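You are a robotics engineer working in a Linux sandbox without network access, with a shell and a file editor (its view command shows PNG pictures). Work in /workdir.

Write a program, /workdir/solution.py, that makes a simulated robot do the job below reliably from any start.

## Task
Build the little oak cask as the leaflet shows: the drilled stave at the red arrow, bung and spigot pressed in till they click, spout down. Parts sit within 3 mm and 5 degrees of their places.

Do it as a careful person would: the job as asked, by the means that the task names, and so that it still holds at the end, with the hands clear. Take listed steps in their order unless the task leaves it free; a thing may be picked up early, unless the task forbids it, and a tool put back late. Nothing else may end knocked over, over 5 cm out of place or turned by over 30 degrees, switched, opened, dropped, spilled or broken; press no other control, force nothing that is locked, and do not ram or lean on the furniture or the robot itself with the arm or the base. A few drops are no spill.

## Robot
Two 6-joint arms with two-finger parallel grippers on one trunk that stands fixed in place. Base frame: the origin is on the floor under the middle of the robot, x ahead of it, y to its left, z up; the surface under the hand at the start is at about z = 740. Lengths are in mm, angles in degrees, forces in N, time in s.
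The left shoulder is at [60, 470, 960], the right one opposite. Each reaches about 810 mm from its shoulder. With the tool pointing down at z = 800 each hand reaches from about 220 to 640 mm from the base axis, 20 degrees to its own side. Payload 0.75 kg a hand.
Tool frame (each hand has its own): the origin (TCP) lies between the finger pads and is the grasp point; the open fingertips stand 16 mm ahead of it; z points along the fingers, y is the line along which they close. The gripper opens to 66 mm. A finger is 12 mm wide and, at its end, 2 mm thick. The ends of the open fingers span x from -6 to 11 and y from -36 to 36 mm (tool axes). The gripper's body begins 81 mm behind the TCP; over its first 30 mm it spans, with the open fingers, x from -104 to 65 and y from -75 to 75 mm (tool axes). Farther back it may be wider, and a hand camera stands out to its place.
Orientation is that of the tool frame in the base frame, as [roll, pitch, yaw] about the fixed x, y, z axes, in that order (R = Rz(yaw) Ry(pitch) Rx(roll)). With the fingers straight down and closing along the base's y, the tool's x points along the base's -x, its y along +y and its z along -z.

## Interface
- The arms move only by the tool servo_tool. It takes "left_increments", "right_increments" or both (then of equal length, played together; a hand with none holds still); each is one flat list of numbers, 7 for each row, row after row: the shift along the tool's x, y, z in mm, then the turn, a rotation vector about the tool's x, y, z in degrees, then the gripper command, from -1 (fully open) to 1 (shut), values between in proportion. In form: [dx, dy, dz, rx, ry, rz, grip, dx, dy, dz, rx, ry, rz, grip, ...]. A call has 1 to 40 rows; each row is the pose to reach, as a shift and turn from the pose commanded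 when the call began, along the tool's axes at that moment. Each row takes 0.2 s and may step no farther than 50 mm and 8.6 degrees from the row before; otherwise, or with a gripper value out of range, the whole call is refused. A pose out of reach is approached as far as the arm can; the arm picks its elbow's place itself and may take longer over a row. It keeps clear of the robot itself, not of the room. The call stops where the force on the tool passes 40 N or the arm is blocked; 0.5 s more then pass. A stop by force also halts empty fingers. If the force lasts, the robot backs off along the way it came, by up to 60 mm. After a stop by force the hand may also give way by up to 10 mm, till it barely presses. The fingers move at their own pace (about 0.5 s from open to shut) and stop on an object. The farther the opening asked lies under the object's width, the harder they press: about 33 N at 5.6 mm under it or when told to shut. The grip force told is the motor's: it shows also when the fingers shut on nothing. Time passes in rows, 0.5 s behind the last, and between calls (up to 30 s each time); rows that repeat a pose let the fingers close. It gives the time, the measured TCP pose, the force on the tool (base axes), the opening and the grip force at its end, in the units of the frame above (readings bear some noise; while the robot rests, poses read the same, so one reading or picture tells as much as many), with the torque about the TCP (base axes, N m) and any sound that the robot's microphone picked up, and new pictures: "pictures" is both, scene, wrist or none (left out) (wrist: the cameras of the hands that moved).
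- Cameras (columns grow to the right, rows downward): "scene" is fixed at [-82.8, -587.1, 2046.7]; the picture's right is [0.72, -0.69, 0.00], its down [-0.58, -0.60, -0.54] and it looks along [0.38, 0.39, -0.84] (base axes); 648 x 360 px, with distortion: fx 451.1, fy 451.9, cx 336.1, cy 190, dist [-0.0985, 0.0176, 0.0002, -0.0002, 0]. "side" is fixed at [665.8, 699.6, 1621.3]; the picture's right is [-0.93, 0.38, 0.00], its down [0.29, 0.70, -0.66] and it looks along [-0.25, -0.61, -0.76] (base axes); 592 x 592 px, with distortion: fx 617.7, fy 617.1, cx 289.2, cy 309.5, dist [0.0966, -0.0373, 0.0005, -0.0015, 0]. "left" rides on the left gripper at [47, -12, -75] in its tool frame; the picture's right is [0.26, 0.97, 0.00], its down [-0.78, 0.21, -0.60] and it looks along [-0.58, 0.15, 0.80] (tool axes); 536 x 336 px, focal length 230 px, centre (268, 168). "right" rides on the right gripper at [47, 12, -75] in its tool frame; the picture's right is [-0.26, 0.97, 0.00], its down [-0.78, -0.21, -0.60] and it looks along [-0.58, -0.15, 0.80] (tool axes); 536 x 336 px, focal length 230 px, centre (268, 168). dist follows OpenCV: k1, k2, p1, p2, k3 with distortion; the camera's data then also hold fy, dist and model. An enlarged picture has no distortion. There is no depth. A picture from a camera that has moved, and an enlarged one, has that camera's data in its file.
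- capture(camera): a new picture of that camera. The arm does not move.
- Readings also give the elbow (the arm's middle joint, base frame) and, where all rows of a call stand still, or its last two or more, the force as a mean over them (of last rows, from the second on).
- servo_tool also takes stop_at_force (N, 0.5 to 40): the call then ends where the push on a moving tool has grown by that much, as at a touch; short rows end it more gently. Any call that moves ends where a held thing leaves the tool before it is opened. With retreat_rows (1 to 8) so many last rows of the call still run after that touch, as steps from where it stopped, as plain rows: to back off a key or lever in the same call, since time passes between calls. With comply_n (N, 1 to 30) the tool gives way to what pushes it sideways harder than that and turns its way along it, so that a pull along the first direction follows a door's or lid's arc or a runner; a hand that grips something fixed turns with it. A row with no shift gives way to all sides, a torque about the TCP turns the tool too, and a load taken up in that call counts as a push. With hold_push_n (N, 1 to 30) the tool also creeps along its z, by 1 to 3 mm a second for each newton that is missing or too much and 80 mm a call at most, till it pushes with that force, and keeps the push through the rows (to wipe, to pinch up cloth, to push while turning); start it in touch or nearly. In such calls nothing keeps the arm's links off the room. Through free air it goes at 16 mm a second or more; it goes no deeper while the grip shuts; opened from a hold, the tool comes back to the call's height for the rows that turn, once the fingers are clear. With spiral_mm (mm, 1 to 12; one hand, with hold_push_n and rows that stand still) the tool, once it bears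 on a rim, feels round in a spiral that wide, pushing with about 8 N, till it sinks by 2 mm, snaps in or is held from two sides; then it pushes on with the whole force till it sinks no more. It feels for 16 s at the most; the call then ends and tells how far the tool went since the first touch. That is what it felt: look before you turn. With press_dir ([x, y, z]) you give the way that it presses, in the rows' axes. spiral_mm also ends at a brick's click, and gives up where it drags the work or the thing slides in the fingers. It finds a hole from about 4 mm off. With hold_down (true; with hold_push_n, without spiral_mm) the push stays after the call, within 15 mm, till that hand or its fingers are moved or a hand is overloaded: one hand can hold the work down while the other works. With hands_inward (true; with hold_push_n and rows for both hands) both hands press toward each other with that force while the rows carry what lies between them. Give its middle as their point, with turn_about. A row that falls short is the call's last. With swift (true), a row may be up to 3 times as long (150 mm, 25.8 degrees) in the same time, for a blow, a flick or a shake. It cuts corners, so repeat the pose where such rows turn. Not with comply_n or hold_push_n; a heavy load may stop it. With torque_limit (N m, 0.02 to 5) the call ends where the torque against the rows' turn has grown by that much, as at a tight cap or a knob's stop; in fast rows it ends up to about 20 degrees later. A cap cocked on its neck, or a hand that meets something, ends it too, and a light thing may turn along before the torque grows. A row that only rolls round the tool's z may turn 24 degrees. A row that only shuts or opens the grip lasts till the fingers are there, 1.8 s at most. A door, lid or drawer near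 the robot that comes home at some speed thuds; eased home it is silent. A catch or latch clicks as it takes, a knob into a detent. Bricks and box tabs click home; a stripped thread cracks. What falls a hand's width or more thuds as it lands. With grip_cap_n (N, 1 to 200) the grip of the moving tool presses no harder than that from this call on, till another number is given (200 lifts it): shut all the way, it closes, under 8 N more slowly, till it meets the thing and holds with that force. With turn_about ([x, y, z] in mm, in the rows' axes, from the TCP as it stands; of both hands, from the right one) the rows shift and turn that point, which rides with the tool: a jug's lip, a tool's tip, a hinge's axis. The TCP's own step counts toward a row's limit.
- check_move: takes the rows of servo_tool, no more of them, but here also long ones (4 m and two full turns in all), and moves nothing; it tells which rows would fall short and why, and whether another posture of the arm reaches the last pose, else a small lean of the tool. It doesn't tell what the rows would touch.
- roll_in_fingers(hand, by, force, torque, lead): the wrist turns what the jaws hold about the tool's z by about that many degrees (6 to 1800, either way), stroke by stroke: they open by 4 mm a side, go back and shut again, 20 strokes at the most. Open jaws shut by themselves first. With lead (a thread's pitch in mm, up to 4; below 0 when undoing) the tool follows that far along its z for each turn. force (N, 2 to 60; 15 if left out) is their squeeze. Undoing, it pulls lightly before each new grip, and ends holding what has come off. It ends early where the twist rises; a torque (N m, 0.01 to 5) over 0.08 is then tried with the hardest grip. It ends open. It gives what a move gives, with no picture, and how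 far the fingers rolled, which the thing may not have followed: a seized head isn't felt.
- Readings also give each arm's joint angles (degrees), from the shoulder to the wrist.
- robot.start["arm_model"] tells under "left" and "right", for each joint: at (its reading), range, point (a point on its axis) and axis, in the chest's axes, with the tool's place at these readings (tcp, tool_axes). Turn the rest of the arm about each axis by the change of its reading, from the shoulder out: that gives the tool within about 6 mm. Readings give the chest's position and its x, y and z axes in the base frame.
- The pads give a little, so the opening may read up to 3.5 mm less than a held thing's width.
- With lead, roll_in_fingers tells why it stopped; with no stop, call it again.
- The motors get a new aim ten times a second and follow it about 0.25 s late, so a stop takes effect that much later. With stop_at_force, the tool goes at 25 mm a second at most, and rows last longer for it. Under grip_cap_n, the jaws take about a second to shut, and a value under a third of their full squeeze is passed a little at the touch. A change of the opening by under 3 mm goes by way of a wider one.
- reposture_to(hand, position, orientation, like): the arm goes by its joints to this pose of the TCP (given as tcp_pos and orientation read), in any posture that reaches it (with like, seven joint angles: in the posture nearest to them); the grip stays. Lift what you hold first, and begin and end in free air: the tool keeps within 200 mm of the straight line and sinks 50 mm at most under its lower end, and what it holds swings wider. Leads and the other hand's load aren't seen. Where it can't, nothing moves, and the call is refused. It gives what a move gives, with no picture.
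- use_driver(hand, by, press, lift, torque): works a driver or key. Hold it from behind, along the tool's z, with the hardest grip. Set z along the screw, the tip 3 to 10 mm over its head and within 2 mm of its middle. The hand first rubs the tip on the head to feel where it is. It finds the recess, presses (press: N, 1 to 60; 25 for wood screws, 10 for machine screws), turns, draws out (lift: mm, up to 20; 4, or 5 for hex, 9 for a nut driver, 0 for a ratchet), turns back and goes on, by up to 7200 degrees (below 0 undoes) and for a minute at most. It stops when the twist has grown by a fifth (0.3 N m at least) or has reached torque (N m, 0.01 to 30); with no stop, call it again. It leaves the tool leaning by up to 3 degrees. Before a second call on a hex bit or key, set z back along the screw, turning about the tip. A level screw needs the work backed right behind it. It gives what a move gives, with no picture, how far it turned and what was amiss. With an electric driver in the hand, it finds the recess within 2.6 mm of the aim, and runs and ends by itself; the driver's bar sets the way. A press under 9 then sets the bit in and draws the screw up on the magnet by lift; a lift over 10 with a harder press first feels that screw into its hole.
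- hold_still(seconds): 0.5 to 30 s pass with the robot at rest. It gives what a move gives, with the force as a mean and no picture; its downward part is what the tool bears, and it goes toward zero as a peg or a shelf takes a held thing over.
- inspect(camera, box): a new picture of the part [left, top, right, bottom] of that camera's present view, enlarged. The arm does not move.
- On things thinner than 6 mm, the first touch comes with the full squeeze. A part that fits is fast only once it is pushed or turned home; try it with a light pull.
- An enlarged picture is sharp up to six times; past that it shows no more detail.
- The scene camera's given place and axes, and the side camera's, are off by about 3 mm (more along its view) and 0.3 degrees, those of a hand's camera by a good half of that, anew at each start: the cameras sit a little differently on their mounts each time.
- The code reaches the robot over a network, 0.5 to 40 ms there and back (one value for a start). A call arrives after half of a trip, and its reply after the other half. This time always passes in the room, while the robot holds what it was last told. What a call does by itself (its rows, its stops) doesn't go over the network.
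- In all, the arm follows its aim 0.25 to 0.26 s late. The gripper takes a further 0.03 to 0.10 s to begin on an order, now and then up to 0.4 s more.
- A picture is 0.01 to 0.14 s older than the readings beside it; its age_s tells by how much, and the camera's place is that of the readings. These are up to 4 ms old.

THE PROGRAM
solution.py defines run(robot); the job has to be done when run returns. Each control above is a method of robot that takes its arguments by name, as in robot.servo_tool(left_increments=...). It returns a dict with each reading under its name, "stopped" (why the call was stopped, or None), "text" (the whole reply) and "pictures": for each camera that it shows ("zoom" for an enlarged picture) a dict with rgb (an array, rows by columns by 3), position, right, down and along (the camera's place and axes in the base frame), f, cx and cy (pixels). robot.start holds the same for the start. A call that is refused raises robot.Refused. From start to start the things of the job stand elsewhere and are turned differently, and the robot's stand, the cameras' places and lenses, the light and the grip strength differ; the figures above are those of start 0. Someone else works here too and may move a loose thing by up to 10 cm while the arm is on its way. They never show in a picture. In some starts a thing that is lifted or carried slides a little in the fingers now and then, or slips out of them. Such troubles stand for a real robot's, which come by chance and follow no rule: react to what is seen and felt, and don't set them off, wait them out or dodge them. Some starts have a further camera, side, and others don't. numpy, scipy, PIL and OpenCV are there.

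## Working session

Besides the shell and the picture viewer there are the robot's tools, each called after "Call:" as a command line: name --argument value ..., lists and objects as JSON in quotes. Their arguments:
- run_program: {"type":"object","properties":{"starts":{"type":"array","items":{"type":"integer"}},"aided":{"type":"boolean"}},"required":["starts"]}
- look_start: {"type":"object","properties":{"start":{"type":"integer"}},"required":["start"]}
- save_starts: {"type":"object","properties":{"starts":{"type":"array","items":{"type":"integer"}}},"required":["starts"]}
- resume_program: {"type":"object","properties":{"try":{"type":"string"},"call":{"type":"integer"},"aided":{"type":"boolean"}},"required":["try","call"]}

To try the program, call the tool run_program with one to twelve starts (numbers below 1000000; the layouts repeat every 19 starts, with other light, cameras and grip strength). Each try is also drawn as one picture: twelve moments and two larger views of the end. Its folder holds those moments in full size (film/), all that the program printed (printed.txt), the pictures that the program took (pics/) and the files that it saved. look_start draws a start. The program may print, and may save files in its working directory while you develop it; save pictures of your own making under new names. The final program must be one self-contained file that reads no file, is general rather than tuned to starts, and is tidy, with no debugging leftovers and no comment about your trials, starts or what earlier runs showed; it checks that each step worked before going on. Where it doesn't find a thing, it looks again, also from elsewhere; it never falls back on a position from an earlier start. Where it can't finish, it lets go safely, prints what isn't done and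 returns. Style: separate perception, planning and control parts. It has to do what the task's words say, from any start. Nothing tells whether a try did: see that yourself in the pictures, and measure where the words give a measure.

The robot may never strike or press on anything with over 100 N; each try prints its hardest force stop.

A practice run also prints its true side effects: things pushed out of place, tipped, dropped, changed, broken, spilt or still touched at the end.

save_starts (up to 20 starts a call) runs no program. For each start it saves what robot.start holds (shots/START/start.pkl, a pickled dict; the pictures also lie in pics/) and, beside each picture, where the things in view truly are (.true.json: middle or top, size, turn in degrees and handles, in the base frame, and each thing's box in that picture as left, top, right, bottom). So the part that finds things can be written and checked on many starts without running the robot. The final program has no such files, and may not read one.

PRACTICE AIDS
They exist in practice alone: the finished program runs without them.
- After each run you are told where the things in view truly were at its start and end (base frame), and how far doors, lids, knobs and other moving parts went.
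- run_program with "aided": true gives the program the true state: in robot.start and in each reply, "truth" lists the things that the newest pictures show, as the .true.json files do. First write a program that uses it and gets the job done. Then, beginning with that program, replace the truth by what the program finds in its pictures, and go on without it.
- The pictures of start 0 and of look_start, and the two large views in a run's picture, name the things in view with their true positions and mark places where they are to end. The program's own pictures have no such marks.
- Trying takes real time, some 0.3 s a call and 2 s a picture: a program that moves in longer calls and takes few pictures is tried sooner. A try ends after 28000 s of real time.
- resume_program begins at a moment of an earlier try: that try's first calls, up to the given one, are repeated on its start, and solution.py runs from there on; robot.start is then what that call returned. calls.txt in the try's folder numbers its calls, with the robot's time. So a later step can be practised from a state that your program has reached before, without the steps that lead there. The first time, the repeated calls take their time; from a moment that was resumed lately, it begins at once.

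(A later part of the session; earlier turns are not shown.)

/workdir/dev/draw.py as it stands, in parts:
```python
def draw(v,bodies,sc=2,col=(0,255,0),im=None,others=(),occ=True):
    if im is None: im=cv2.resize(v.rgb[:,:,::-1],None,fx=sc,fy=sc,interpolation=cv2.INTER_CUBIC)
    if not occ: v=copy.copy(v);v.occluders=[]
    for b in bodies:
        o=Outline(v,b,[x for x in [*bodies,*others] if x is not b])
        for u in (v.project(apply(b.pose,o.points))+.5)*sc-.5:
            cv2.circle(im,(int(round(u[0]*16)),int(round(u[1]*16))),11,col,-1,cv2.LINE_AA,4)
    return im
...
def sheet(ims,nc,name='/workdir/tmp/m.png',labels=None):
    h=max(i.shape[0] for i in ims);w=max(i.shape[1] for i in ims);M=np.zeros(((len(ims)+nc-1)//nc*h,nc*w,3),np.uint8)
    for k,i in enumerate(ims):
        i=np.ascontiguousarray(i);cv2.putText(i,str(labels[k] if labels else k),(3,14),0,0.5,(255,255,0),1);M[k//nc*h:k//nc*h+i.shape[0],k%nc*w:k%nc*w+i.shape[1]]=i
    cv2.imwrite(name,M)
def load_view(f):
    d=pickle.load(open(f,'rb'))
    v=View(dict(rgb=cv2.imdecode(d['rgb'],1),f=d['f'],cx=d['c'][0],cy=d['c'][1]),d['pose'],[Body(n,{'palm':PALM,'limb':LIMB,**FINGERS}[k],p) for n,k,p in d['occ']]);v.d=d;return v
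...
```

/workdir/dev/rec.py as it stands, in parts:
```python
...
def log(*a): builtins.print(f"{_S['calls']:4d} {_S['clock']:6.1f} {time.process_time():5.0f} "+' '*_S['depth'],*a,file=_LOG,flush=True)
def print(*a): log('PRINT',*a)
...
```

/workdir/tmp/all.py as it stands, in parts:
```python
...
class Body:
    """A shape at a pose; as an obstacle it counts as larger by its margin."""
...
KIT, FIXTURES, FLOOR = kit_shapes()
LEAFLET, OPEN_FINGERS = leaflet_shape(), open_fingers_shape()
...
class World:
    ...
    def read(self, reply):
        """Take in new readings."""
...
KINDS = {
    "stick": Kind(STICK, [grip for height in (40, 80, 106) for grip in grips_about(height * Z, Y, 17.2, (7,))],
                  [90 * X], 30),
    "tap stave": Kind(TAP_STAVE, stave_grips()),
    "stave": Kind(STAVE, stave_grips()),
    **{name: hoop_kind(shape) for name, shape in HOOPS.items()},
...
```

```bash
cd /workdir && cat src/k_job.py; cat dev/rec.py
```

```text
# ======================================================================================
# The job, in the leaflet's order.
# ======================================================================================

STAVE_ORDER = (TAP_SLOT, 0, 36, -36, 72, -72, 108, -108, 144, -144)
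MOST_MOVES, MOST_SETBACKS = 40, 12


def cask_seats(kit):
    """The seats of the parts that stand in the base, and of those that go on after them."""
    top = pose(BASE_TOP * Z)
    standing = [Seat("stick", kit, top @ pose(-15 * Z), -Z, 0 * Z, 15)]
    standing += [Seat("tap stave" if slot == TAP_SLOT else "stave", kit, top @ turn(slot * Z) @ pose(SLOT_RADIUS * X),
                      -Z, -TENON_LENGTH * Z, TENON_LENGTH, (0, 4, 7), (0, 5, 10), 14 * X * (k > 1))
                 for k, slot in enumerate(STAVE_ORDER)]
    later = []
    for name, (_, _, ledge) in zip(HOOPS, STAVE_STEPS):
        drop = STAVE_HEIGHT - ledge
        later.append(Seat(name, kit, top @ pose(ledge * Z), -Z, 0 * Z, drop, tuple(drop - np.array([14, 11, 8, 6, 4.5])),
                          tuple(np.linspace(0, drop, round(drop / 7) + 1)), has_play=True))
    lid = Seat("lid", kit, top @ pose(STAVE_HEIGHT * Z), -Z, -8 * Z, 8, has_play=True)
    bung = Seat("bung", kit, pose(23 * Z), -Z, -15 * Z, 15, perches=(0, 5, 10), on=lid, needs_click=True)
    spigot = Seat("spigot", kit, standing[1].goal @ pose(TAP_HOLE) @ turn(180 * Z), X, 13 * X, 13,
                  perches=(0, 4, 8), needs_click=True)
    return standing, [*later, lid, bung, spigot]


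class Job:
    def __init__(self, robot):
        self.robot, self.world = robot, World(robot.start)
        self.planner = Planner(self.world)
        self.grips = GripPlanner(self.planner)
        self.touches = TouchPlanner(self.grips)
        self.mover = Mover(robot, self.planner)
        self.eyes = Eyes(self.mover)
        self.scout, self.hands = Scout(self.eyes), Hands(self.eyes)
        self.stages = cask_seats(self.world.kit)
        self.seats = [seat for stage in self.stages for seat in stage]
        self.tally, self.shunned = Counter(), []

    def last_grips(self, thing, seat):
        """The grips that can seat a part; after setbacks their costs are stirred, so that others get their turn."""
        stir = 0.4 * min(self.tally["setbacks"], 5)
        return [replace(grip, cost=grip.cost + stir * self.planner.random.random())
                for grip in self.grips.ways_to_seat(thing, seat)]

    def choose(self, loose, lasts, most):
        """The part to take next: the highest free one, unless it is awkward to grip. None if none can be."""
        rated = {}
        for pinned, thing in sorted(((self.grips.is_pinned(thing), thing) for thing in loose),
                                    key=lambda entry: (entry[0], -entry[1].centre[2])):
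            ways = self.grips.ways_to_take(thing, lasts, self.shunned, most)
            if ways:
                rated[thing] = min(grip.cost for grip in ways) + 3 * pinned
                if rated[thing] < 1.3:
                    break
        return min(rated, key=rated.get, default=None)

    def loose_parts(self, name):
        """The loose parts of a name; those that aren't known are looked for first."""
        def known():
            return [thing for thing in self.world.named(name) if not thing.seated]

        if name == "tap stave" and not known():
            self.scout.find_tap_stave()
        if not known():
            self.scout.seek(name)
        elif name == "stave" and self.scout.lacking(name) and len(known()) % 3 == 0:
            self.scout.take_stock(USUAL_ZONES[name], [name], 6)
        if not known():
            raise Setback(f"no {name} is to be seen")
        return known()

    def fetch(self, seat):
        """Take up a part for a seat; one that is stuck in the seat comes first."""
        loose = self.loose_parts(seat.name)
        loose = [thing for thing in loose if norm(thing.centre - apply(seat.at(0), thing.shape.centre)) < 30] or loose
        lasts = self.last_grips(loose[0], seat)
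        if not lasts:
            raise Setback(f"no hand can reach the place of the {seat.name}")
        for most in (2400, 20000):
            thing = self.choose(loose, lasts, most)
            if thing:
                break
        else:
            return self.dislodge(loose[self.tally["drags"] % len(loose)])
        self.check_on(thing)
        plan = self.grips.chain(thing, self.grips.ways_to_take(thing, lasts, self.shunned, most), lasts)
        if not plan:
            return self.dislodge(thing)
        self.shunned.append(thing.pose @ plan[1].pose)
        self.tally["passes"] = 0
        self.hands.take(thing, plan[1])

    def check_on(self, thing):
        """Make sure that a loose part still lies where and as it did."""
        self.world.loosen(thing, doubt(1.5, 1.5))
        views = first_finds(self.eyes.studies(thing, hand_near(thing.centre), spots_on(thing)), 1)
        if not views:
            raise Lost(thing)
        if "stave" in thing.name:
            self.eyes.check_ends(thing, views)

    def dislodge(self, thing):
        """Drag a part that can't be gripped where it lies."""
        self.tally["drags"] += 1
        self.check_on(thing)
        touch = self.touches.drag(thing)
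        if not touch:
            raise Setback(f"the {thing.name} can be neither gripped nor dragged")
        self.hands.push(thing, touch, -Z, (5,))
        self.check_on(thing)

    def deliver(self, thing, seat):
        """Seat a held part, or else pass it to a better grip, or else lay it down."""
        grip, passes = self.hands.grip_on(thing), self.tally["passes"]
        placing = self.grips.placings(grip.hand, thing, [grip], seat, 1.5 if passes < 2 else 3)[0]
        if placing and self.tally["insertions"] < 3:
            self.tally["insertions"] += 1
            return Insertion(self.eyes, thing, seat, placing).run()
        self.tally["insertions"] = 0
        plan = self.grips.chain(thing, [grip], self.last_grips(thing, seat)) if passes < 5 else None
        if plan:
            self.tally["passes"] += 1
            return self.hands.pass_on(thing, *plan[2:])
        self.lay_down(thing)

    def lay_down(self, thing):
        tool = self.touches.resting_place(thing)
        if tool is None:
            raise Setback(f"no place to lay the {thing.name} down")
        self.hands.lay_down(thing, tool)

    def settle(self, seat):
        """Check a part that has been let go. If it isn't home, press on it; if that doesn't help, take it anew."""
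        thing, presses = seat.thing, self.tally["presses"]
        self.eyes.examine(seat)
        lacks_click = seat.needs_click and not seat.has_clicked and presses < 2
        if seat.is_home(thing.pose, min(0.3 * presses, 0.9)) and not lacks_click:
            if "stave" in thing.name:
                self.world.put(thing, seat.at(0), doubt(0.2, 0.2))
            return self.world.count_as_seated(thing)
        short = seat.miss(thing.pose)[0]
        if thing.name not in HOOPS and (presses % 4 == 3 or (short < 1 and not lacks_click)):
            seat.thing = None
        self.tally["presses"] += 1
        if seat.thing:
            points = pressing_points(thing, seat)
            shifts = np.tile(np.clip(short, 0, 8) * seat.inward, (len(points), 1))
            touch = self.touches.touch(thing, points, seat.inward, shifts)
            if not touch:
                raise Setback(f"no hand can press on the {thing.name}")
            seat.has_clicked |= self.hands.push(thing, touch, seat.inward,
                                                CLICKING_FORCES if seat.needs_click else SEATING_FORCES[:presses + 1])

    def advance(self, seat):
        """Bring a seat's part one move nearer to it. Returns whether the seat is filled."""
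        held = [thing for thing in self.world.things if thing.holder]
        self.planner.unseen_height = 50 if any(map(self.scout.lacking, KINDS)) else 12
        if held:
            self.deliver(held[0], seat)
        elif seat.thing in self.world.things:
            self.settle(seat)
        else:
            self.fetch(seat)
        return seat.is_filled

    def recover(self, thing):
        """Find a part again that was lost sight of."""
        if thing.holder:
            self.world.loosen(thing, AFTER_A_CARRY)
            self.tally["doubts"] += 1
            if self.tally["doubts"] % 3 and self.eyes.find_in_hand(thing):
                return
            self.lay_down(thing)
        for seat in self.seats:
            if seat.thing is thing:
                seat.thing = None
        self.scout.seek_around(thing)

    def persist(self, move, *arguments):
        """Repeat a move, through setbacks, till it reports success. Returns whether it did."""
        self.tally, self.shunned, lost = Counter(), [], None
        for _ in range(MOST_MOVES):
            try:
                if lost:
                    thing, lost = lost, None
                    self.recover(thing)
                if move(*arguments):
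                    return True
            except (Setback, self.robot.Refused) as setback:
                print(f"Setback: {setback}.")
                lost = getattr(setback, "thing", None)
                self.tally["setbacks"] += 1
                if self.tally["setbacks"] > MOST_SETBACKS:
                    break
        return False

    def review(self, stage):
        for seat in self.eyes.review(stage):
            self.world.count_as_seated(seat.thing, False)
        return True

    def prepare(self):
        return self.persist(self.scout.get_bearings) and self.persist(self.scout.survey)

    def assemble(self):
        """Fill the seats in their order; after each stage, look it over and mend what has come loose."""
        def fill(stage):
            return all(seat.is_filled or self.persist(self.advance, seat) for seat in stage)

        return all(fill(stage) and self.persist(self.review, stage) and fill(stage) for stage in self.stages)

    def withdraw(self):
        """Lay down what is held, and bring both arms clear."""
        for thing in [thing for thing in self.world.things if thing.holder]:
            self.lay_down(thing)
        for hand in HANDS:
            self.mover.park(hand)
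        return True


def run(robot):
    job = Job(robot)
    if job.prepare():
        job.assemble()
    job.persist(job.withdraw)
    undone = [seat.name for seat in job.seats if not seat.is_filled]
    print("Not in place: " + ", ".join(undone) + "." if undone else "The cask is built.")


# ---- development only: logging, recording and checkpoints
import os,pickle,time,glob,json,traceback,resource,builtins
CFG=json.load(open('/workdir/dev/cfg.json'))
np.set_printoptions(precision=2,suppress=True,linewidth=200)
_S=dict(n=0,calls=0,clock=0,depth=0);_LOG=open('log.txt','a');_MOV=open('moves.txt','a')
def log(*a): builtins.print(f"{_S['calls']:4d} {_S['clock']:6.1f} {time.process_time():5.0f} "+' '*_S['depth'],*a,file=_LOG,flush=True)
def print(*a): log('PRINT',*a)
_SEEN=Counter()
class Proxy:
    def __init__(s,r,start): s.r,s.start,s.Refused=r,start,r.Refused
    def __getattr__(s,k):
        def f(**kw):
            _S['calls']+=1;o=getattr(s.r,k)(**kw);_S['clock']=o.get('clock',_S['clock'])
            if o.get('stopped'):log('STOPPED',k,o['stopped'])
            if k not in('capture','inspect'):
                for l in o['text'].split('\n'):
                    if l.strip() and not l.startswith(('clock','left_','right_','chest')):
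                        key=''.join(c for c in l if c.isalpha())[:60];_SEEN[key]+=1
                        if _SEEN[key]<3 or any(x in l for x in('sound','heard','click','thud')):log('TEXT',l[:260])
            return o
        return f
def _short(a):
    if isinstance(a,Body):return f"{a.name}@{apply(inv(_J.world.kit.pose),a.centre).round()}"
    if isinstance(a,Grip):return f"G({a.hand},w{a.width:.0f},o{a.opening:.0f},c{a.cost:.1f},f{a.family},p{apply(a.pose,PAD).round()},y{a.pose[:3,1].round(2)},z{a.pose[:3,2].round(2)})"
    if isinstance(a,Placing):return f"P(c{a.cost:.1f},s{a.short},o{a.opening:.0f})"
    if isinstance(a,Seat):return f"S({azimuth(a.goal[:3,3]):.0f})"
    if isinstance(a,(str,int,float)):return str(a)
    return '.'
def trace(cls,*names):
    for name in names:
        def wrap(f,name=name):
            def g(self,*a,**k):
                log(name,*map(_short,a));_S['depth']+=1
                try:return f(self,*a,**k)
                finally:_S['depth']-=1
            return g
        if hasattr(cls,name):setattr(cls,name,wrap(getattr(cls,name)))
trace(Hands,'take','pass_on','push','lay_down');trace(Eyes,'examine','review','find_in_hand');trace(Scout,'take_stock','find_tap_stave');trace(Job,'recover','check_on','dislodge');trace(Insertion,'hover','drive_home')
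_ii=Insertion.__init__
def _init(self,*a):log('insertion',*map(_short,a[1:]),_short(_J.hands.grip_on(a[1])));_ii(self,*a)
Insertion.__init__=_init
_pic=Driver.picture
def _picture(self,camera,around=None):
    _flush();v=_pic(self,camera,around);_S['n']+=1;_S['view']=(self.world,camera,v,_S['n'],[]);return v
Driver.picture=_picture
def _flush():
    if _S.get('view'):
        w,name,v,n,notes=_S.pop('view')
        log(f'v{n} {name} f{v.focal:.0f}',*notes)
        if CFG.get('save',1):
            d=dict(name=name,rgb=cv2.imencode('.jpg',v.rgb,[1,96])[1],f=v.focal,c=v.middle+.5,pose=_S.pop('vpose',v.pose),occ=[(b.name,'palm' if b.shape is PALM else 'limb' if b.shape is LIMB else [k for k in FINGERS if FINGERS[k] is b.shape][0],b.pose) for b in v.occluders],things=_S.pop('things',None) or [(t.name,t.pose,t.holder) for t in w.things],tag='')
            pickle.dump(d,open(f'v{n:03d}.pkl','wb'))
_loc=locate
def locate(*a,**k):
    _S['fit']=_loc(*a,**k);return _S['fit']
_meas=World._measure
def _measure(self,name,view,body,*a):
    before=inv(self.camera(name))@body.pose;r=_meas(self,name,view,body,*a);f=_S['fit']
    if _S.get('view'):
        d=body.shape.twist(before,inv(self.camera(name))@body.pose) if r else np.zeros(6)
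        _S['view'][4].append(f"| {body.name[:5]} {'' if r else 'NO '}{f.score:.0f}/{f.share:.2f}/{f.lead:.0f}"+(f" d{norm(d[:3]):.1f},{norm(d[3:]):.1f}" if r else ''))
        _S['things']=[(t.name,t.pose,t.holder) for t in self.things]
    return r
World._measure=_measure
def _report(tag,thing,seat):
    _flush();rel=inv(seat.at(0))@thing.pose
    log(tag,np.array(seat.miss(thing.pose)),'tip',apply(rel,seat.tip)-seat.tip,'rot',rotvec(rel)[:2],'sd',round(_J.world.doubt_between(thing,seat.tip,seat.host),2))
_wa=Eyes.watch
def _watch(self,thing,seat,*a):
    _report('pre',thing,seat);r=_wa(self,thing,seat,*a);_report('miss' if r else 'miss UNSEEN',thing,seat);return r
Eyes.watch=_watch
_fis=Eyes._fit_in_seat
def _fit(self,seat,views):
    _flush();f=_fis(self,seat,views);log('miss fit',seat.name,len(views),'views',f'{f.score:.0f}/{f.share:.2f}/{f.in_sight:.0f}',np.array(seat.miss(self.world.kit.pose@f.pose)),'home' if seat.is_home(self.world.kit.pose@f.pose) else 'NOT HOME');return f
Eyes._fit_in_seat=_fit
_le=Driver.lean
def _lean(self,hand,tool,point,force):
    r=_le(self,hand,tool,point,force);log('lean',hand,force.round(1),'F',self.reply[hand+'_force'],'off',(self.world.tool(hand)-tool)[:3,3],'ok' if r else 'CUT');return r
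Driver.lean=_lean
_pl=Driver._play
def _play(self,hand,aims,*o):
    _flush();r=_pl(self,hand,aims,*o);R=self.reply
    builtins.print(json.dumps([_S['calls'],hand,self.aim_is_known[hand],*[np.round(x,3).tolist() for x in (self.aim[hand],self.world.joints[hand],R[hand+'_force'],R[hand+'_wrist_torque'],R[hand+'_gripper_width'])]]),file=_MOV,flush=True);return r
Driver._play=_play
_fo=Driver.follow
def _follow(self,hand,path,*a,**k):
    q0=self.world.joints[hand];r=_fo(self,hand,path,*a,**k);path=np.atleast_2d(path)
    builtins.print(json.dumps([_S['calls'],hand,np.round(q0,3).tolist(),np.round(path,3).tolist(),np.round(self.world.joints[hand],3).tolist(),np.round(self.world.joints[OTHER[hand]],3).tolist()]),file=_PAT,flush=True)
    if not r or np.abs(self.world.joints[hand]-path[-1]).max()>3:log('SHORT',hand,self.world.joints[hand]-path[-1],self.reply['text'].replace('\n',' ; ')[:420])
    return r
Driver.follow=_follow;_PAT=open('paths.txt','a')
def cheat(eyes):
    w=eyes.world
    for n,p in pickle.load(open('/workdir/dev/cheat.pkl','rb'))[int(os.getcwd().split('start')[-1])%19]:w.add(n,KINDS[n].shape,w.kit.pose@p,doubt(2,2))
    eyes.planner.unseen_height=12;return True
if CFG.get('cheat'):Scout.survey=cheat
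_gr=Driver.grip
def _grip(self,hand,opening):
    r=_gr(self,hand,opening);log('grip',hand,round(opening,1),'->',r,'F',self.reply[hand+'_force']);return r
Driver.grip=_grip
_add=World.add
def _a(self,name,*a):
    t=_add(self,name,*a);log('add',_short(t));return t
World.add=_a
_fg=World.forget
def _f(self,t):log('forget',_short(t));_fg(self,t)
World.forget=_f
_adv=Job.advance
def _advance(self,seat):
    _flush();w,m=self.world,self.mover
    ck=dict(S={k:_S[k] for k in('n','calls','clock')},w={k:v for k,v in vars(w).items() if k not in('things','kit')},things=[{k:v for k,v in vars(t).items() if k!='shape'} for t in w.things],
        m={k:v for k,v in vars(m).items() if k not in('robot','world','planner','reply','lag')},lag={h:vars(m.lag[h]) for h in HANDS},unseen=self.planner.unseen_height,
        seats=[(w.things.index(s.thing) if s.thing in w.things else None,s.has_clicked) for s in self.seats],tcp=[m.reply[h+'_tcp_pos'] for h in HANDS])
    if not os.path.exists('start.pkl'):pickle.dump(m.robot.start,open('start.pkl','wb'))
    pickle.dump(ck,open(f"ck{_S['calls']:04d}.pkl",'wb'));log('== CK',seat.name,_short(seat),'seated',sum(t.seated for t in w.things))
    if sum(t.seated for t in w.things)>=CFG.get('stop',99) or time.time()-_T0>CFG.get('limit',1e9) or os.path.exists('STOP'):raise _Stop
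    return _adv(self,seat)
Job.advance=_advance;_T0=time.time()
class _Stop(Exception):pass
def restore(J,ck):
    w=J.world;vars(w).update(ck['w']);vars(J.mover).update(ck['m']);J.planner.unseen_height=ck['unseen'];w.things=[]
    for h in ck.get('lag',()):vars(J.mover.lag[h]).update(ck['lag'][h])
    for d in ck['things']:
        t=w.kit if d['name']=='kit' else Thing(d['name'],LEAFLET if d['name']=='leaflet' else KINDS[d['name']].shape,0);vars(t).update(d);w.things.append(t)
    for s,(k,c) in zip(J.seats,ck['seats']):s.thing,s.has_clicked=None if k is None else w.things[k],c
    w.count_as_seated(w.kit,False)
def run(robot):
    global _J
    ck=None
    if CFG.get('resume'):
        ck=pickle.load(open(CFG['resume'],'rb'));start=pickle.load(open(os.path.dirname(CFG['resume'])+'/start.pkl','rb'))
    _J=J=Job(Proxy(robot,start if ck else robot.start))
    if ck:
        restore(J,ck);_S.update(ck['S'])
        log('resumed',ck['tcp'],[robot.start.get(h+'_tcp_pos') for h in HANDS])
        if 'left_tcp_pos' in robot.start:J.mover._take(robot.start)
        if any(s.thing for s in J.stages[1]):J.stages=J.stages[1:]
    try:
        if CFG.get('exp'):exec(open(CFG['exp']).read(),globals());experiment(J)
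        else:
            if ck or J.prepare():J.assemble()
            J.persist(J.withdraw)
    except _Stop:pass
    except Exception:log(traceback.format_exc());builtins.print('EXC',traceback.format_exc()[-300:])
    _flush();log('END',resource.getrusage(0).ru_maxrss//1024,'MB',round(time.time()-_T0),'s');builtins.print('seated',sum(t.seated for t in J.world.things),'cpu',round(time.process_time()))
```

```bash
cd /workdir && cat dev/lg.sh dev/ck.py dev/lib.py dev/fake.py dev/draw.py dev/mock.py; cat > dev/prof.py <<'E'
import sys,re,collections
for d in sys.argv[1:]:
    agg=collections.Counter();cnt=collections.Counter();sim=collections.Counter();prev=None
    for l in open(d+'/log.txt'):
        m=re.match(r'\s*(\d+)\s+([\d.]+)\s+(\d+) (.*)',l)
        if not m:continue
        c,t,cpu,txt=int(m[1]),float(m[2]),int(m[3]),m[4].strip()
        w=txt.split()
        key=re.sub(r'v\d+','v',w[0]) if w else ''
        if key=='v':key='v '+('hand' if w[1] in('left','right') else 'fixed')+(' zoom' if w[2] not in('f230',) else '')
        if key=='miss':key+=' '+(w[1] if w[1]=='fit' else '')
        if prev:
            k=prev[0]+' -> '+key;agg[k]+=cpu-prev[1];cnt[k]+=1;sim[k]+=t-prev[2]
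        prev=(key,cpu,t)
    print(d,prev)
    for k,v in agg.most_common(22):print(f'  {k:45s} cpu {v:4d} n {cnt[k]:3d} sim {sim[k]:.0f}')
E
python dev/prof.py runs/019_start0 runs/019_start2
```

```text
#!/bin/bash
# brief log of a run
grep -E "== CK|PRINT|miss|grip |take |pass_on|insertion|STOPPED|TEXT|lean|Traceback|Error|File |END|SHORT|recover|push|lay_down|dislodge|forget" $1/log.txt | cut -c1-${2:-170}
# load a checkpoint offline (needs dev/lib.py)
_s=open('/workdir/dev/rec.py').read();exec(_s[_s.index('def restore'):_s.index('def run(')])
def load_ck(f):
    ck=pickle.load(open(f,'rb'));start=pickle.load(open(os.path.dirname(f)+'/start.pkl','rb'))
    class R: pass
    r=R();r.start=start;J=Job(r);restore(J,ck);return J
def moves(run): return [[np.array(x) if isinstance(x,list) else x for x in json.loads(l)] for l in open(run+'/moves.txt')]
import os
os.environ['OPENBLAS_NUM_THREADS']='1'
import glob,pickle,time,sys,json
exec(compile(''.join(open(f).read() for f in sorted(glob.glob('/workdir/src/*.py'))),'/workdir/tmp/all.py','exec'))
open('/workdir/tmp/all.py','w').write(''.join(open(f).read() for f in sorted(glob.glob('/workdir/src/*.py'))))
np.set_printoptions(precision=2,suppress=True,linewidth=170)
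exec(open('/workdir/dev/draw.py').read())
def truth(s):
    out={}
    for f in glob.glob(f'/workdir/shots/{s%19}/pics/*.true.json'):
        for t in json.load(open(f))['things']: out[t['name'],tuple(t['centre'])]=t
    return list(out.values())
def true_base(s):
    return [np.array(t['centre'][:2]+[789.5])-[-160,243,0] for t in truth(s) if t['name']=='charred stick'][0]
# an offline world for a layout, from the truth (needs dev/lib.py)
def fake_world(s):
    st=pickle.load(open(f'/workdir/shots/{s}/start.pkl','rb'));w=World(st);base=true_base(s)
    w.kit.anchor=pose(base);w._refresh();T={t['name']:t for t in truth(s)};sp=doubt(1,1)
    w.joints=dict(REST)
    run=glob.glob(f'/workdir/runs/01[013]_start{s}')[0];d=pickle.load(open(run+'/v009.pkl','rb'))['things']
    w.add('leaflet',LEAFLET,w.kit.pose@inv(d[0][1])@d[1][1],sp)
    w.add('stick',STICK,w.kit.pose@pose(STICK_HOLDER),sp);w.add('spigot',SPIGOT,w.kit.pose@pose(SPIGOT_REST),sp)
    for g,t in zip(pickle.load(open(f'/workdir/dev/gt{s}.pkl','rb')),[t for t in truth(s) if 'stave' in t['name']]):
        n='tap stave' if t['name']=='tap stave' else 'stave';w.add(n,KINDS[n].shape,w.kit.pose@g,sp)
    for n,m in [(n,n) for n in HOOPS]+[('lid','cask lid'),('bung','cork bung')]:
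        if m in T:
            sh=KINDS[n].shape;R=turn(T[m]['yaw']*Z)@turn((T[m]['tilt'] if n=='bung' else 0)*X)
            w.add(n,sh,pose(np.array(T[m]['centre'])+(Z*2 if n in HOOPS and T[m]['tilt'] else 0))@R@pose(-sh.centre),sp)
    return w
def load_run(run,idx):
    V=[load_view(f'{run}/v{k:03d}.pkl') for k in idx if os.path.exists(f'{run}/v{k:03d}.pkl')]
    for v in V:
        b=inv(v.d['things'][0][1]);v.pose=b@v.pose;v.occluders=[Body(o.name,o.shape,b@o.pose) for o in v.occluders]
    return V,[Body('kit',KIT,np.eye(4)),Body('leaflet',LEAFLET,b@v.d['things'][1][1])]
def draw(v,bodies,sc=2,col=(0,255,0),im=None,others=(),occ=True):
    if im is None: im=cv2.resize(v.rgb[:,:,::-1],None,fx=sc,fy=sc,interpolation=cv2.INTER_CUBIC)
    if not occ: v=copy.copy(v);v.occluders=[]
    for b in bodies:
        o=Outline(v,b,[x for x in [*bodies,*others] if x is not b])
        for u in (v.project(apply(b.pose,o.points))+.5)*sc-.5:
            cv2.circle(im,(int(round(u[0]*16)),int(round(u[1]*16))),11,col,-1,cv2.LINE_AA,4)
    return im
def wire(v,bodies,sc=2,col=(0,255,255),im=None):
    if im is None: im=cv2.resize(v.rgb[:,:,::-1],None,fx=sc,fy=sc,interpolation=cv2.INTER_CUBIC)
    for b in bodies:
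        for s in b.shape.solids:
            P=apply(b.pose,s.corners);u=(v.project(P)+.5)*sc-.5;d=(P-v.eye)@v.pose[:3,2]
            for a,c,_,_ in s.edges:
                if min(d[a],d[c])>5 and np.abs(u[[a,c]]).max()<2e4:cv2.line(im,tuple(u[a].round().astype(int).tolist()),tuple(u[c].round().astype(int).tolist()),col,1,cv2.LINE_AA)
    return im
def sheet(ims,nc,name='/workdir/tmp/m.png',labels=None):
    h=max(i.shape[0] for i in ims);w=max(i.shape[1] for i in ims);M=np.zeros(((len(ims)+nc-1)//nc*h,nc*w,3),np.uint8)
    for k,i in enumerate(ims):
        i=np.ascontiguousarray(i);cv2.putText(i,str(labels[k] if labels else k),(3,14),0,0.5,(255,255,0),1);M[k//nc*h:k//nc*h+i.shape[0],k%nc*w:k%nc*w+i.shape[1]]=i
    cv2.imwrite(name,M)
def load_view(f):
    d=pickle.load(open(f,'rb'))
    v=View(dict(rgb=cv2.imdecode(d['rgb'],1),f=d['f'],cx=d['c'][0],cy=d['c'][1]),d['pose'],[Body(n,{'palm':PALM,'limb':LIMB,**FINGERS}[k],p) for n,k,p in d['occ']]);v.d=d;return v
def plot(series,size=(330,260)):
    im=np.full((size[1],size[0],3),255,np.uint8);P=np.vstack([np.c_[x,y] for x,y in series]);lo,hi=P.min(0),P.max(0)
    for (x,y),col in zip(series,[(200,0,0),(0,0,220),(0,150,0),(0,0,0)]*5):
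        u=((np.c_[x,y]-lo)/(hi-lo+1e-9)*[size[0]-30,-(size[1]-40)]+[15,size[1]-20]).astype(np.int32)
        cv2.polylines(im,[u],False,col,1,cv2.LINE_AA)
        for p in u:cv2.circle(im,tuple(p.tolist()),2,col,-1)
    cv2.putText(im,f'x {lo[0]:.2f}..{hi[0]:.2f} y {lo[1]:.2f}..{hi[1]:.2f}',(20,size[1]-4),0,0.42,(0,0,0),1);return im
# offline dry run of the whole job: ideal arms, belief = truth.  usage: mock.py layout [first seat] [press]
exec(open('/workdir/dev/lib.py').read());exec(open('/workdir/dev/fake.py').read())
import traceback
s=int(sys.argv[1]);first=int(sys.argv[2]) if len(sys.argv)>2 else 0;PRESS=len(sys.argv)>3
st=pickle.load(open(f'/workdir/shots/{s}/start.pkl','rb'))
class Mock:
    class Refused(Exception):pass
    start=st;t=0;calls=0;pics=0;width=0
    def __init__(m):
        m.q=dict(REST);m.cmd={h:forward(h,REST[h])[0] for h in HANDS};m.w={h:66. for h in HANDS}
    def reply(m):
        r=dict(stopped=None,text='',clock=m.t);m.calls+=1
        for h in HANDS:
            p=forward(h,m.q[h])[0];r.update({h+'_tcp_pos':p[:3,3],h+'_orientation':Rotation.from_matrix(p[:3,:3]).as_euler('xyz',degrees=True),h+'_gripper_width':m.w[h],h+'_force':[0,0,0]})
        return r
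    def servo_tool(m,**k):
        (key,inc),=k.items();h=key.split('_')[0];R=np.reshape(inc,(-1,7));assert len(R)<=40 and np.abs(R[:,6]).max()<=1
        P=pose(R[:,:3],rot(R[:,3:6]));mm,dg=gap(np.vstack([np.eye(4)[None],P[:-1]]),P)
        if mm.max()>50 or dg.max()>8.6:raise m.Refused(f'step {mm.max()} {dg.max()}')
        for p in P:
            a=backward(h,m.cmd[h]@p);m.q[h]=np.clip(m.q[h],a-FRICTION_LAG,a+FRICTION_LAG)
        m.cmd[h]=m.cmd[h]@P[-1];m.t+=.2*len(R)+.5;o=(1-R[-1,6])*33
        m.w[h]=o if o>1 else (m.w[h] if J.world.held_by(h) else m.width);return m.reply()
    def reposture_to(m,hand,**k):m.cmd[hand]=forward(hand,m.q[hand])[0];return m.reply()
robot=Mock();J=Job(robot);w=J.world;f=fake_world(s);w.kit.anchor=f.kit.anchor;w.read(robot.reply());J.mover.aim=dict(w.joints)
for t in f.things[1:]:w.add(t.name,t.shape,t.pose,doubt(1,1))
if not w.named('bung'):w.add('bung',BUNG,w.kit.pose@HOMES['bung'],doubt(1,1))
J.planner.unseen_height=12
def pic(self,c,around=None):robot.pics+=1;return self.outlook(c)
Driver.picture=pic
World.measure=lambda self,name,view,thing,*a,**k:Fit(thing.pose,doubt(.2,.2),50,.7,100,50)
World.doubt_between=lambda *a:.3
def locate(views,body,*a,**k):return Fit(body.pose,doubt(.2,.2),50-body.pose[2,3]*.001,.7,100,50)
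Eyes.check_ends=lambda *a:False
done=set()
def fis(self,seat,views):
    h=0
    if PRESS and seat not in done and not seat.is_filled:
        h=seat.perches[1] if seat.name not in HOOPS else seat.engage-(150-73 if seat.name=='iron hoop' else 150-123.3 if seat.name=='steel hoop' else 8)
    return Fit(w.on_kit(seat.at(h)),doubt(.2,.2),50,.7,100)
Eyes._fit_in_seat=fis
_c=Hands._close_on
def c(self,thing,grip):
    robot.width=grip.width-1;print(f'   grip {grip.hand} c{grip.cost:.1f} f{grip.family} w{grip.width:.0f}',end='');return _c(self,thing,grip)
Hands._close_on=c
_p=Hands.push
def p(self,thing,touch,*a):
    robot.width=0;print(f'   push {touch.hand} c{touch.cost:.1f}',end='');done.update(x for x in J.seats if x.thing is thing);return _p(self,thing,touch,*a)
Hands.push=p
_i=Insertion.run
def i(self):print(f'   insert {self.hand} c{self.placing.cost:.1f} s{self.placing.short:.1f} o{self.placing.opening:.0f} tilt{angle(self.tool_at(0)[:3,2],-Z):.0f}',end='');return _i(self)
Insertion.run=i
_ff=first_finds
def first_finds(s,n):
    r=_ff(s,n)
    if len(r)<n:print(f' [views {len(r)}/{n}]',end='')
    return r
for k,seat in enumerate(J.seats):
    if k<first:
        t=[t for t in w.named(seat.name) if not t.seated][0];w.put(t,seat.at(0),doubt(.2,.2));seat.thing=t;w.count_as_seated(t);continue
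    t0,T0=time.process_time(),robot.t;print(k,seat.name,end='')
    ok=J.persist(J.advance,seat);print(f' | {ok} cpu {time.process_time()-t0:.0f} sim {robot.t-T0:.0f}',flush=True)
    if not ok:break
    if seat is J.stages[0][-1] or seat is J.stages[1][-1]:J.persist(J.review,J.stages[seat is J.stages[1][-1]])
J.persist(J.withdraw);print('sim',round(robot.t),'calls',robot.calls,'pics',robot.pics,'cpu',round(time.process_time()))
runs/019_start0 ('END', 958, 2248.8)
  v fixed zoom -> miss fit                      cpu   94 n  17 sim 0
  v hand zoom -> miss fit                       cpu   88 n   5 sim 0
  == -> check_on                                cpu   78 n  15 sim 0
  pre -> v hand zoom                            cpu   65 n  62 sim 0
  v hand -> v hand                              cpu   60 n  69 sim 241
  v hand -> take                                cpu   55 n  16 sim 0
  insertion -> v hand                           cpu   54 n  15 sim 259
  v hand zoom -> v fixed zoom                   cpu   45 n  70 sim 4
  v hand zoom -> v hand                         cpu   39 n  33 sim 329
  v hand -> v hand zoom                         cpu   32 n  17 sim 0
  miss fit -> miss fit                          cpu   31 n  10 sim 0
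  add -> add                                    cpu   28 n  14 sim 0
  v hand -> hover                               cpu   25 n  15 sim 0
  == -> pass_on                                 cpu   25 n  14 sim 0
  v hand zoom -> v hand zoom                    cpu   24 n  26 sim 59
  check_on -> v hand                            cpu   24 n  15 sim 271
  pass_on -> v hand                             cpu   22 n  14 sim 168
  grip -> v hand                                cpu   21 n  15 sim 36
  find_in_hand -> v hand                        cpu   16 n  15 sim 0
  v fixed zoom -> v fixed zoom                  cpu   13 n  22 sim 0
  examine -> v hand zoom                        cpu   13 n  16 sim 0
  v fixed zoom -> v hand zoom                   cpu   12 n   9 sim 27
runs/019_start2 ('END', 960, 2324.5)
  == -> check_on                                cpu   90 n  16 sim 0
  v fixed zoom -> miss fit                      cpu   79 n  16 sim 0
  v hand -> v hand                              cpu   75 n  81 sim 334
  v hand -> take                                cpu   68 n  18 sim 0
  pre -> v hand zoom                            cpu   64 n  55 sim 0
  insertion -> v hand                           cpu   57 n  14 sim 256
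  v hand zoom -> miss fit                       cpu   54 n   3 sim 0
  v hand zoom -> v fixed zoom                   cpu   44 n  63 sim 6
  == -> dislodge                                cpu   39 n   1 sim 0
  v hand zoom -> v hand                         cpu   38 n  35 sim 325
  v fixed zoom -> add                           cpu   36 n   8 sim 0
  v hand -> v hand zoom                         cpu   35 n  17 sim 0
  miss fit -> miss fit                          cpu   31 n  10 sim 0
  add -> add                                    cpu   25 n  12 sim 0
  v hand -> hover                               cpu   24 n  14 sim 0
  check_on -> v hand                            cpu   22 n  18 sim 291
  v hand zoom -> v hand zoom                    cpu   19 n  24 sim 52
  == -> pass_on                                 cpu   19 n  11 sim 0
  pass_on -> v hand                             cpu   18 n  11 sim 144
  find_in_hand -> v hand                        cpu   14 n  14 sim 0
  examine -> v hand zoom                        cpu   12 n  14 sim 0
  grip -> v hand                                cpu   12 n  12 sim 29
```

```bash
cd /workdir && nproc; lscpu | head -40; python -c "import numpy,cv2,scipy;print(numpy.__version__,cv2.__version__,scipy.__version__,cv2.getNumThreads());numpy.show_config()" | head -60; env | grep -i thread; ps aux | head -20
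```

```text
2
2.3.5 4.12.0 1.16.1 2
{
  "Compilers": {
    "c": {
      "name": "gcc",
      "linker": "ld.bfd",
      "version": "14.2.1",
      "commands": "cc"
    },
    "cython": {
      "name": "cython",
      "linker": "cython",
      "version": "3.2.1",
      "commands": "cython"
    },
    "c++": {
      "name": "gcc",
      "linker": "ld.bfd",
      "version": "14.2.1",
      "commands": "c++"
    }
  },
  "Machine Information": {
    "host": {
      "cpu": "x86_64",
      "family": "x86_64",
      "endian": "little",
      "system": "linux"
    },
    "build": {
      "cpu": "x86_64",
      "family": "x86_64",
      "endian": "little",
      "system": "linux"
    }
  },
  "Build Dependencies": {
    "blas": {
      "name": "scipy-openblas",
      "found": true,
      "version": "0.3.30",
      "detection method": "pkgconfig",
      "openblas configuration": "OpenBLAS 0.3.30  USE64BITINT DYNAMIC_ARCH NO_AFFINITY Haswell MAX_THREADS=64",
      "pc file directory": "/project/.openblas"
    },
    "lapack": {
      "name": "scipy-openblas",
      "found": true,
      "version": "0.3.30",
      "detection method": "pkgconfig",
      "openblas configuration": "OpenBLAS 0.3.30  USE64BITINT DYNAMIC_ARCH NO_AFFINITY Haswell MAX_THREADS=64",
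      "pc file directory": "/project/.openblas"
    }
  },
  "Python Information": {
    "path": "/tmp/build-env-w_be3r90/bin/python",
USER       PID %CPU %MEM    VSZ   RSS TTY      STAT START   TIME COMMAND
root         1  0.5  0.3  68340 14024 ?        S<Ll 16:46   1:51 /process_api --firecracker-init --addr 0.0.0.0:2024 --max-ws-buffer-size 32768 --block-local-connections --log-vsock-port 5002 --control-vsock-port 5001 --listen-vsock-port 2024 --tcp-readiness-only --auth-required
root         2  0.0  0.0      0     0 ?        S    16:46   0:00 [kthreadd]
root         3  0.0  0.0      0     0 ?        S    16:46   0:00 [pool_workqueue_release]
root         4  0.0  0.0      0     0 ?        I<   16:46   0:00 [kworker/R-rcu_gp]
root         5  0.0  0.0      0     0 ?        I<   16:46   0:00 [kworker/R-sync_wq]
root         6  0.0  0.0      0     0 ?        I<   16:46   0:00 [kworker/R-kvfree_rcu_reclaim]
root         7  0.0  0.0      0     0 ?        I<   16:46   0:00 [kworker/R-slub_flushwq]
root         8  0.0  0.0      0     0 ?        I<   16:46   0:00 [kworker/R-netns]
root        10  0.0  0.0      0     0 ?        I<   16:46   0:00 [kworker/0:0H-events_highpri]
root        12  0.0  0.0      0     0 ?        I    16:46   0:01 [kworker/u8:0-writeback]
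root        13  0.0  0.0      0     0 ?        I<   16:46   0:00 [kworker/R-mm_percpu_wq]
root        14  0.0  0.0      0     0 ?        S    16:46   0:00 [ksoftirqd/0]
root        15  0.0  0.0      0     0 ?        I    16:46   0:03 [rcu_preempt]
root        16  0.0  0.0      0     0 ?        S    16:46   0:00 [rcu_exp_par_gp_kthread_worker/0]
root        17  0.0  0.0      0     0 ?        S    16:46   0:00 [rcu_exp_gp_kthread_worker]
root        18  0.0  0.0      0     0 ?        S    16:46   0:00 [migration/0]
root        19  0.0  0.0      0     0 ?        I<   16:46   0:00 [kworker/R-vmap_drain]
root        20  0.0  0.0      0     0 ?        I<   16:46   0:00 [kworker/R-vmap_drain_helpers]
root        21  0.0  0.0      0     0 ?        S    16:46   0:00 [cpuhp/0]bash: lscpu: command not found
numpy/__config__.py:155: UserWarning: Install `pyyaml` for better output
  warnings.warn("Install `pyyaml` for better output", stacklevel=1)
```

```bash
cd /workdir && cut -c1-200 runs/019_start1/log.txt | awk '$1>=20 && $1<=125' | head -150
```

```text
  20   49.9    15   v9 right f230 | kit 148/0.63/148 d3.1,0.3
  22   53.8    16   v10 right f230 | kit 100/0.59/44 d5.7,0.4
  24   61.0    16   v11 right f230 | kit 115/0.73/115 d2.6,0.4
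  25   67.8    16   TEXT the right forearm leant on something, up to 18 N
  25   67.8    16   SHORT right [ 3.41 -0.86 -0.13 -0.31 -0.06  0.15] clock: 67.8 ; left_tcp_pos: [305.4, 404.2, 1143.0] ; left_orientation: [-179.7, 20.9, 165.3] ; left_force: [1.2, 0.4, 0.3] ; left_
  26   67.8    17   v12 right f230 | kit 83/0.55/83 d3.0,0.8
  27   75.7    17   TEXT the right forearm leant on something, up to 16 N
  28   75.7    17   v13 scene f1769 | kit 230/0.73/230 d0.8,0.1
  29   75.7    19   add spigot@[-148.    1.   -9.]
  29   75.7    21   add lid@[  24. -227.  -24.]
  29   75.7    24   add iron hoop@[  35. -426.  -36.]
  29   75.7    27   add steel hoop@[-165. -196.  -32.]
  29   75.7    29   add brass hoop@[-143. -397.  -32.]
  29   75.7    29  take_stock . . 8
  29   75.7    29   v14 side f2698 | kit 448/0.67/448 d1.4,0.1
  31   96.1    30   v15 left f230 | kit 221/0.65/221 d9.6,0.7
  33  102.2    31   v16 left f230 | kit 154/0.62/154 d2.1,0.5
  36  113.3    32   v17 left f230 | kit 81/0.53/81 d1.5,0.3
  38  118.4    33   v18 left f230 | kit 295/0.69/295 d1.8,0.2
  40  122.5    34   v19 left f230 | kit 312/0.68/312 d0.7,0.3
  42  127.3    35   v20 left f230 | kit 143/0.57/143 d0.9,0.1
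  44  136.9    36   v21 left f230 | kit 201/0.58/201 d0.6,0.2
  46  141.2    36   v22 left f230 | kit 317/0.69/317 d1.7,0.2
  48  145.6    37   v23 scene f719 | kit 270/0.63/270 d0.2,0.1
  49  145.6    39   add stick@[-160.  243.   24.]
  49  145.6    72   add stave@[  9. 435. -22.]
  49  145.6    72   add stave@[-97. 507. -41.]
  49  145.6    72   add stave@[ 35. 244.  47.]
  49  145.6    72   add stave@[-21. 193. -18.]
  49  145.6    72   add stave@[165. 296. -28.]
  49  145.6    72   add stave@[106. 210. -23.]
  49  145.6    72   add stave@[-71. 190.  48.]
  49  145.6    72   add stave@[ 43. 418. -33.]
  49  145.6    72  take_stock . . 3
  49  145.6    73   v24 side f1637 | kit 467/0.64/467 d0.1,0.0
  51  180.4    74   v25 left f503 | kit 146/0.76/28 d2.6,0.3
  53  186.1    75   v26 left f410 | kit 284/0.76/89 d2.4,0.2
  55  190.6    75   v27 left f402 | kit 137/0.74/137 d3.2,0.4
  57  196.6    76   v28 scene f2156 | kit 226/0.70/226 d0.8,0.0
  58  196.6    80   add bung@[-123.  187.  -25.]
  58  196.6    80  v29 side f4873 | kit 208/0.65/208 d0.6,0.0
  58  196.6    80  == CK stick S(0) seated 0
  58  196.6    83  check_on stick@[-160.  243.   23.]
  60  210.4    84   v30 left f230 | kit 302/0.77/302 d2.0,0.1 | stick 18/0.72/18 d1.2,1.9
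  61  210.4    86  take stick@[-163.  242.   24.] G(left,w17,o35,c0.0,f18,p[-2.  0. 42.],y[0. 1. 0.],z[ 0.71  0.   -0.71])
  61  210.4    86   v31 left f430 | kit 149/0.80/149 d0.3,0.0 | stick 22/0.59/22 d1.8,1.8
  63  219.7    87   v32 left f230 | kit 253/0.71/253 d3.1,0.2 | stick 24/0.52/24 d1.2,0.5
  65  222.6    88   v33 left f230 | kit 179/0.71/179 d0.6,0.2 | stick 24/0.52/24 d0.6,0.4
  67  226.7    88   grip left 0.0 -> 16.3 F [-3.4, 1.9, 2.4]
  68  228.7    88   find_in_hand stick@[-163.  242.   52.]
  69  228.7    89  v34 left f230 | kit 194/0.69/194 d0.5,0.2 | stick 11/0.63/2 d3.5,5.4
  69  228.7    89  == CK stick S(0) seated 0
  69  228.7    89  insertion stick@[-165.  243.   54.] S(0) P(c0.2,s0,o30) G(left,w18,o66,c0.0,f-1,p[-2. -1. 39.],y[ 0.02  1.   -0.01],z[ 0.64 -0.02 -0.77])
  72  240.0    91  v35 right f230 | kit 99/0.68/99 d1.3,0.2 | stick 26/0.54/5 d2.6,2.9
  73  240.0    91  v36 right f519 | kit 149/0.64/149 d0.5,0.0 | stick 30/0.57/30 d0.2,6.6
  75  243.8    93  v37 right f230 | kit 156/0.67/156 d0.4,0.2 | stick NO 13/0.43/13 | stick NO 17/0.47/17
  76  243.8    94  v38 right f487 | kit 170/0.65/170 d0.3,0.1 | stick NO 12/0.42/12
  78  248.6    95  v39 right f230 | kit 210/0.66/210 d1.1,0.2 | stick 15/0.50/15 d1.2,0.8
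  79  248.6    95  PRINT Setback: the stick has slid in the fingers.
  79  248.6    95  v40 right f533 | kit 163/0.65/163 d0.4,0.1 | stick 17/0.47/17 d0.4,0.2
  79  248.6    95  == CK stick S(0) seated 0
  79  248.6    95  insertion stick@[ 2.  2. 75.] S(0) P(c0.2,s0,o30) G(left,w18,o66,c0.0,f-1,p[-3. -1. 39.],y[-0.08  1.    0.  ],z[ 0.67  0.05 -0.74])
  82  255.7    97  v41 right f230 | kit 131/0.66/131 d2.7,0.3 | stick NO 14/0.40/0 | stick NO 15/0.41/0
  83  255.7    99  v42 right f465 | kit 166/0.67/166 d0.8,0.0 | stick NO 13/0.41/2
  85  262.2   100  v43 right f230 | kit 252/0.70/252 d0.9,0.1 | stick 22/0.51/22 d0.8,0.2
  86  262.2   100  v44 right f512 | kit 108/0.66/108 d0.9,0.1 | stick 20/0.51/20 d1.3,1.4
  88  269.4   101  v45 right f230 | kit 171/0.65/171 d1.0,0.1 | stick 22/0.53/22 d0.4,1.5
  89  269.4   102  hover .
  89  269.4   102   v46 right f684 | kit 172/0.64/172 d0.6,0.1 | stick 20/0.57/20 d0.5,4.1
  90  273.4   102   pre [18.08  1.1   0.34] tip [-1.1   0.08 18.08] rot [-0.29 -0.2 ] sd 2.24
  91  273.4   104   v47 right f618 | kit 150/0.59/150 d0.3,0.0 | stick 19/0.46/19 d2.1,3.8
  92  273.4   104   v48 side f4877 | kit 201/0.61/201 d0.4,0.0 | stick NO 2/0.37/2
  93  273.4   104   v49 scene f2153 | kit 192/0.64/192 d0.1,0.0 | stick NO 1/0.37/1
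  94  273.4   105   v50 left f302 | kit 71/0.65/71 d3.8,0.3 | stick NO 3/0.37/3
  94  273.4   105   miss [19.19  1.48  0.35] tip [-1.07 -1.01 19.19] rot [-0.21 -0.3 ] sd 0.61
  96  279.3   105  lean left [ 0. -0. -3.] F [4.6, -3.6, 3.7] off [-1.07  1.1  -4.79] ok
  96  279.3   105  pre [4.3  1.63 0.21] tip [-0.71  1.47  4.3 ] rot [ 0.21 -0.07] sd 2.43
  97  279.3   106  v51 right f660 | kit 144/0.60/144 d0.6,0.1 | stick 16/0.48/3 d4.0,2.0
  98  279.3   107  v52 side f4873 | kit 201/0.61/201 d0.3,0.0 | stick NO -2/0.18/-2
  99  279.3   108  v53 left f308 | kit 66/0.65/66 d4.5,0.7 | stick NO 1/0.35/1
  99  279.3   108  miss [6.18 0.28 1.43] tip [-0.28 -0.01  6.18] rot [ 0.82 -1.26] sd 0.71
  99  279.3   108  drive_home
 100  284.2   108   lean left [ 0. -0. -5.] F [-4.2, 3.8, 13.1] off [-0.03 -0.1   3.09] ok
 100  284.2   108   pre [2.81 0.81 0.31] tip [0.67 0.45 2.81] rot [ 0.06 -0.32] sd 2.19
 101  284.2   109   v54 right f666 | kit 144/0.60/144 d0.3,0.0 | stick NO 18/0.49/1
 102  284.2   110   v55 left f298 | kit 63/0.64/63 d2.3,0.2 | stick NO -1/0.23/-1
 102  284.2   110   miss UNSEEN [4.1  0.94 0.52] tip [ 0.73 -0.59  4.1 ] rot [ 0.05 -0.54] sd 0.88
 102  284.2   110   pre [4.1  0.94 0.52] tip [ 0.73 -0.59  4.1 ] rot [ 0.05 -0.54] sd 2.07
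 103  284.2   110   v56 right f652 | kit 140/0.59/140 d0.1,0.0 | stick 20/0.50/2 d2.3,2.2
 104  284.2   111   v57 left f305 | kit 63/0.63/63 d0.2,0.0 | stick NO -0/0.28/-0
 104  284.2   111   miss [3.   1.16 1.48] tip [ 0.97 -0.63  3.  ] rot [1.38 0.73] sd 1.31
 105  289.6   111   lean left [ 0. -0. -9.] F [4.3, -3.9, 19.3] off [ 1.43 -1.03  2.  ] ok
 105  289.6   111   pre [1.65 2.16 0.57] tip [ 2.06 -0.68  1.65] rot [-0.44 -0.4 ] sd 2.26
 106  289.6   112   v58 right f660 | kit 144/0.61/144 d0.2,0.0 | stick NO 21/0.51/-1
 107  289.6   113   v59 left f303 | kit 70/0.63/70 d1.3,0.3 | stick NO -0/0.23/-0
 107  289.6   113   miss UNSEEN [2.73 2.51 0.77] tip [ 2.   -1.52  2.73] rot [-0.61 -0.53] sd 1.41
 107  289.6   113   pre [2.73 2.51 0.77] tip [ 2.   -1.52  2.73] rot [-0.61 -0.53] sd 2.34
 108  289.6   113   v60 right f655 | kit 141/0.61/141 d0.0,0.0 | stick NO 21/0.49/1
 109  289.6   114   v61 left f303 | kit 73/0.63/73 d0.1,0.0 | stick NO 1/0.36/1
 109  289.6   114   miss UNSEEN [2.74 2.46 0.77] tip [ 1.94 -1.5   2.74] rot [-0.61 -0.53] sd 2.33
 110  294.0   114   lean left [  0.  -0. -13.] F [8.4, -7.1, 18.1] off [-3.83  2.88 -8.73] ok
 110  294.0   114   pre [-9.44  5.89  1.16] tip [-4.13  4.19 -9.44] rot [0.42 1.14] sd 2.67
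 111  294.0   115   v62 right f702 | kit 128/0.61/128 d0.3,0.0 | stick 10/0.40/10 d3.3,2.6
 112  294.0   116   v63 left f290 | kit 65/0.65/65 d2.2,0.3 | stick NO -0/0.00/-0
 112  294.0   116   miss [-8.3   1.14  1.97] tip [ 0.13  1.13 -8.3 ] rot [ 1.43 -1.49] sd 1.86
 114  298.4   116  grip left 29.6 -> 29.0 F [1.5, -2.2, 1.5]
 115  301.0   116  == CK stick S(0) seated 0
 115  301.0   116  examine S(0)
 116  301.0   116   v64 left f422 | kit 53/0.68/53 d1.8,0.2
 117  301.0   117   v65 right f672 | kit 172/0.61/172 d0.4,0.0
 118  301.0   117   v66 scene f2140 | kit 92/0.83/92 d0.1,0.0
 119  301.0   118   v67 side f4882 | kit 136/0.75/136 d0.1,0.0
 119  301.0   120   miss fit stick 4 views 2/0.26/218 [4.96 2.   2.97] NOT HOME
 121  309.6   121   v68 left f548 | kit 92/0.70/92 d2.0,0.3
 123  313.7   122   v69 right f613 | kit 248/0.65/248 d1.2,0.1
 123  313.7   124   miss fit stick 6 views -31/0.18/425 [0.8  2.54 3.01] home
 123  313.7   124  PRINT Setback: the stick isn't where it was.
 123  313.7   124  recover stick@[ 0.  0. 46.]
 123  313.7   124   forget stick@[ 0.  0. 46.]
 123  313.7   124   take_stock . . 5
```

```bash
cd /workdir && cat > dev/show.py <<'E'
# show.py run name v1 v2 ... : crops around a thing with its supposed outline
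exec(open('/workdir/dev/lib.py').read())
run,name=sys.argv[1:3];ims=[];L=[]
for a in sys.argv[3:]:
    v=load_view(f'{run}/v{int(a):03d}.pkl');T=v.d['things']
    B=[Body(n,KIT if n=='kit' else LEAFLET if n=='leaflet' else KINDS[n].shape,p) for n,p,h in T]
    sel=[b for b,(n,p,h) in zip(B,T) if name=='all' and n not in('kit','leaflet') or n==name or (name=='held' and h)]
    g=np.clip(255*(v.rgb/255.)**0.7,0,255).astype(np.uint8);v.rgb=g
    sc=536/v.size[0]
    im=draw(v,sel,sc=sc*1.0,others=[b for b in B if b not in sel]) if os.environ.get('RAW') is None else cv2.resize(g[:,:,::-1],None,fx=sc,fy=sc)
    ims.append(im[:400]);L.append(f"{a} {v.d['name']}")
sheet(ims,3,labels=L)
E
RAW=1 python dev/show.py runs/019_start1 stick 35 36 37 38 41 42 47 48 49 50 54 58
```

```text
(no output)
```

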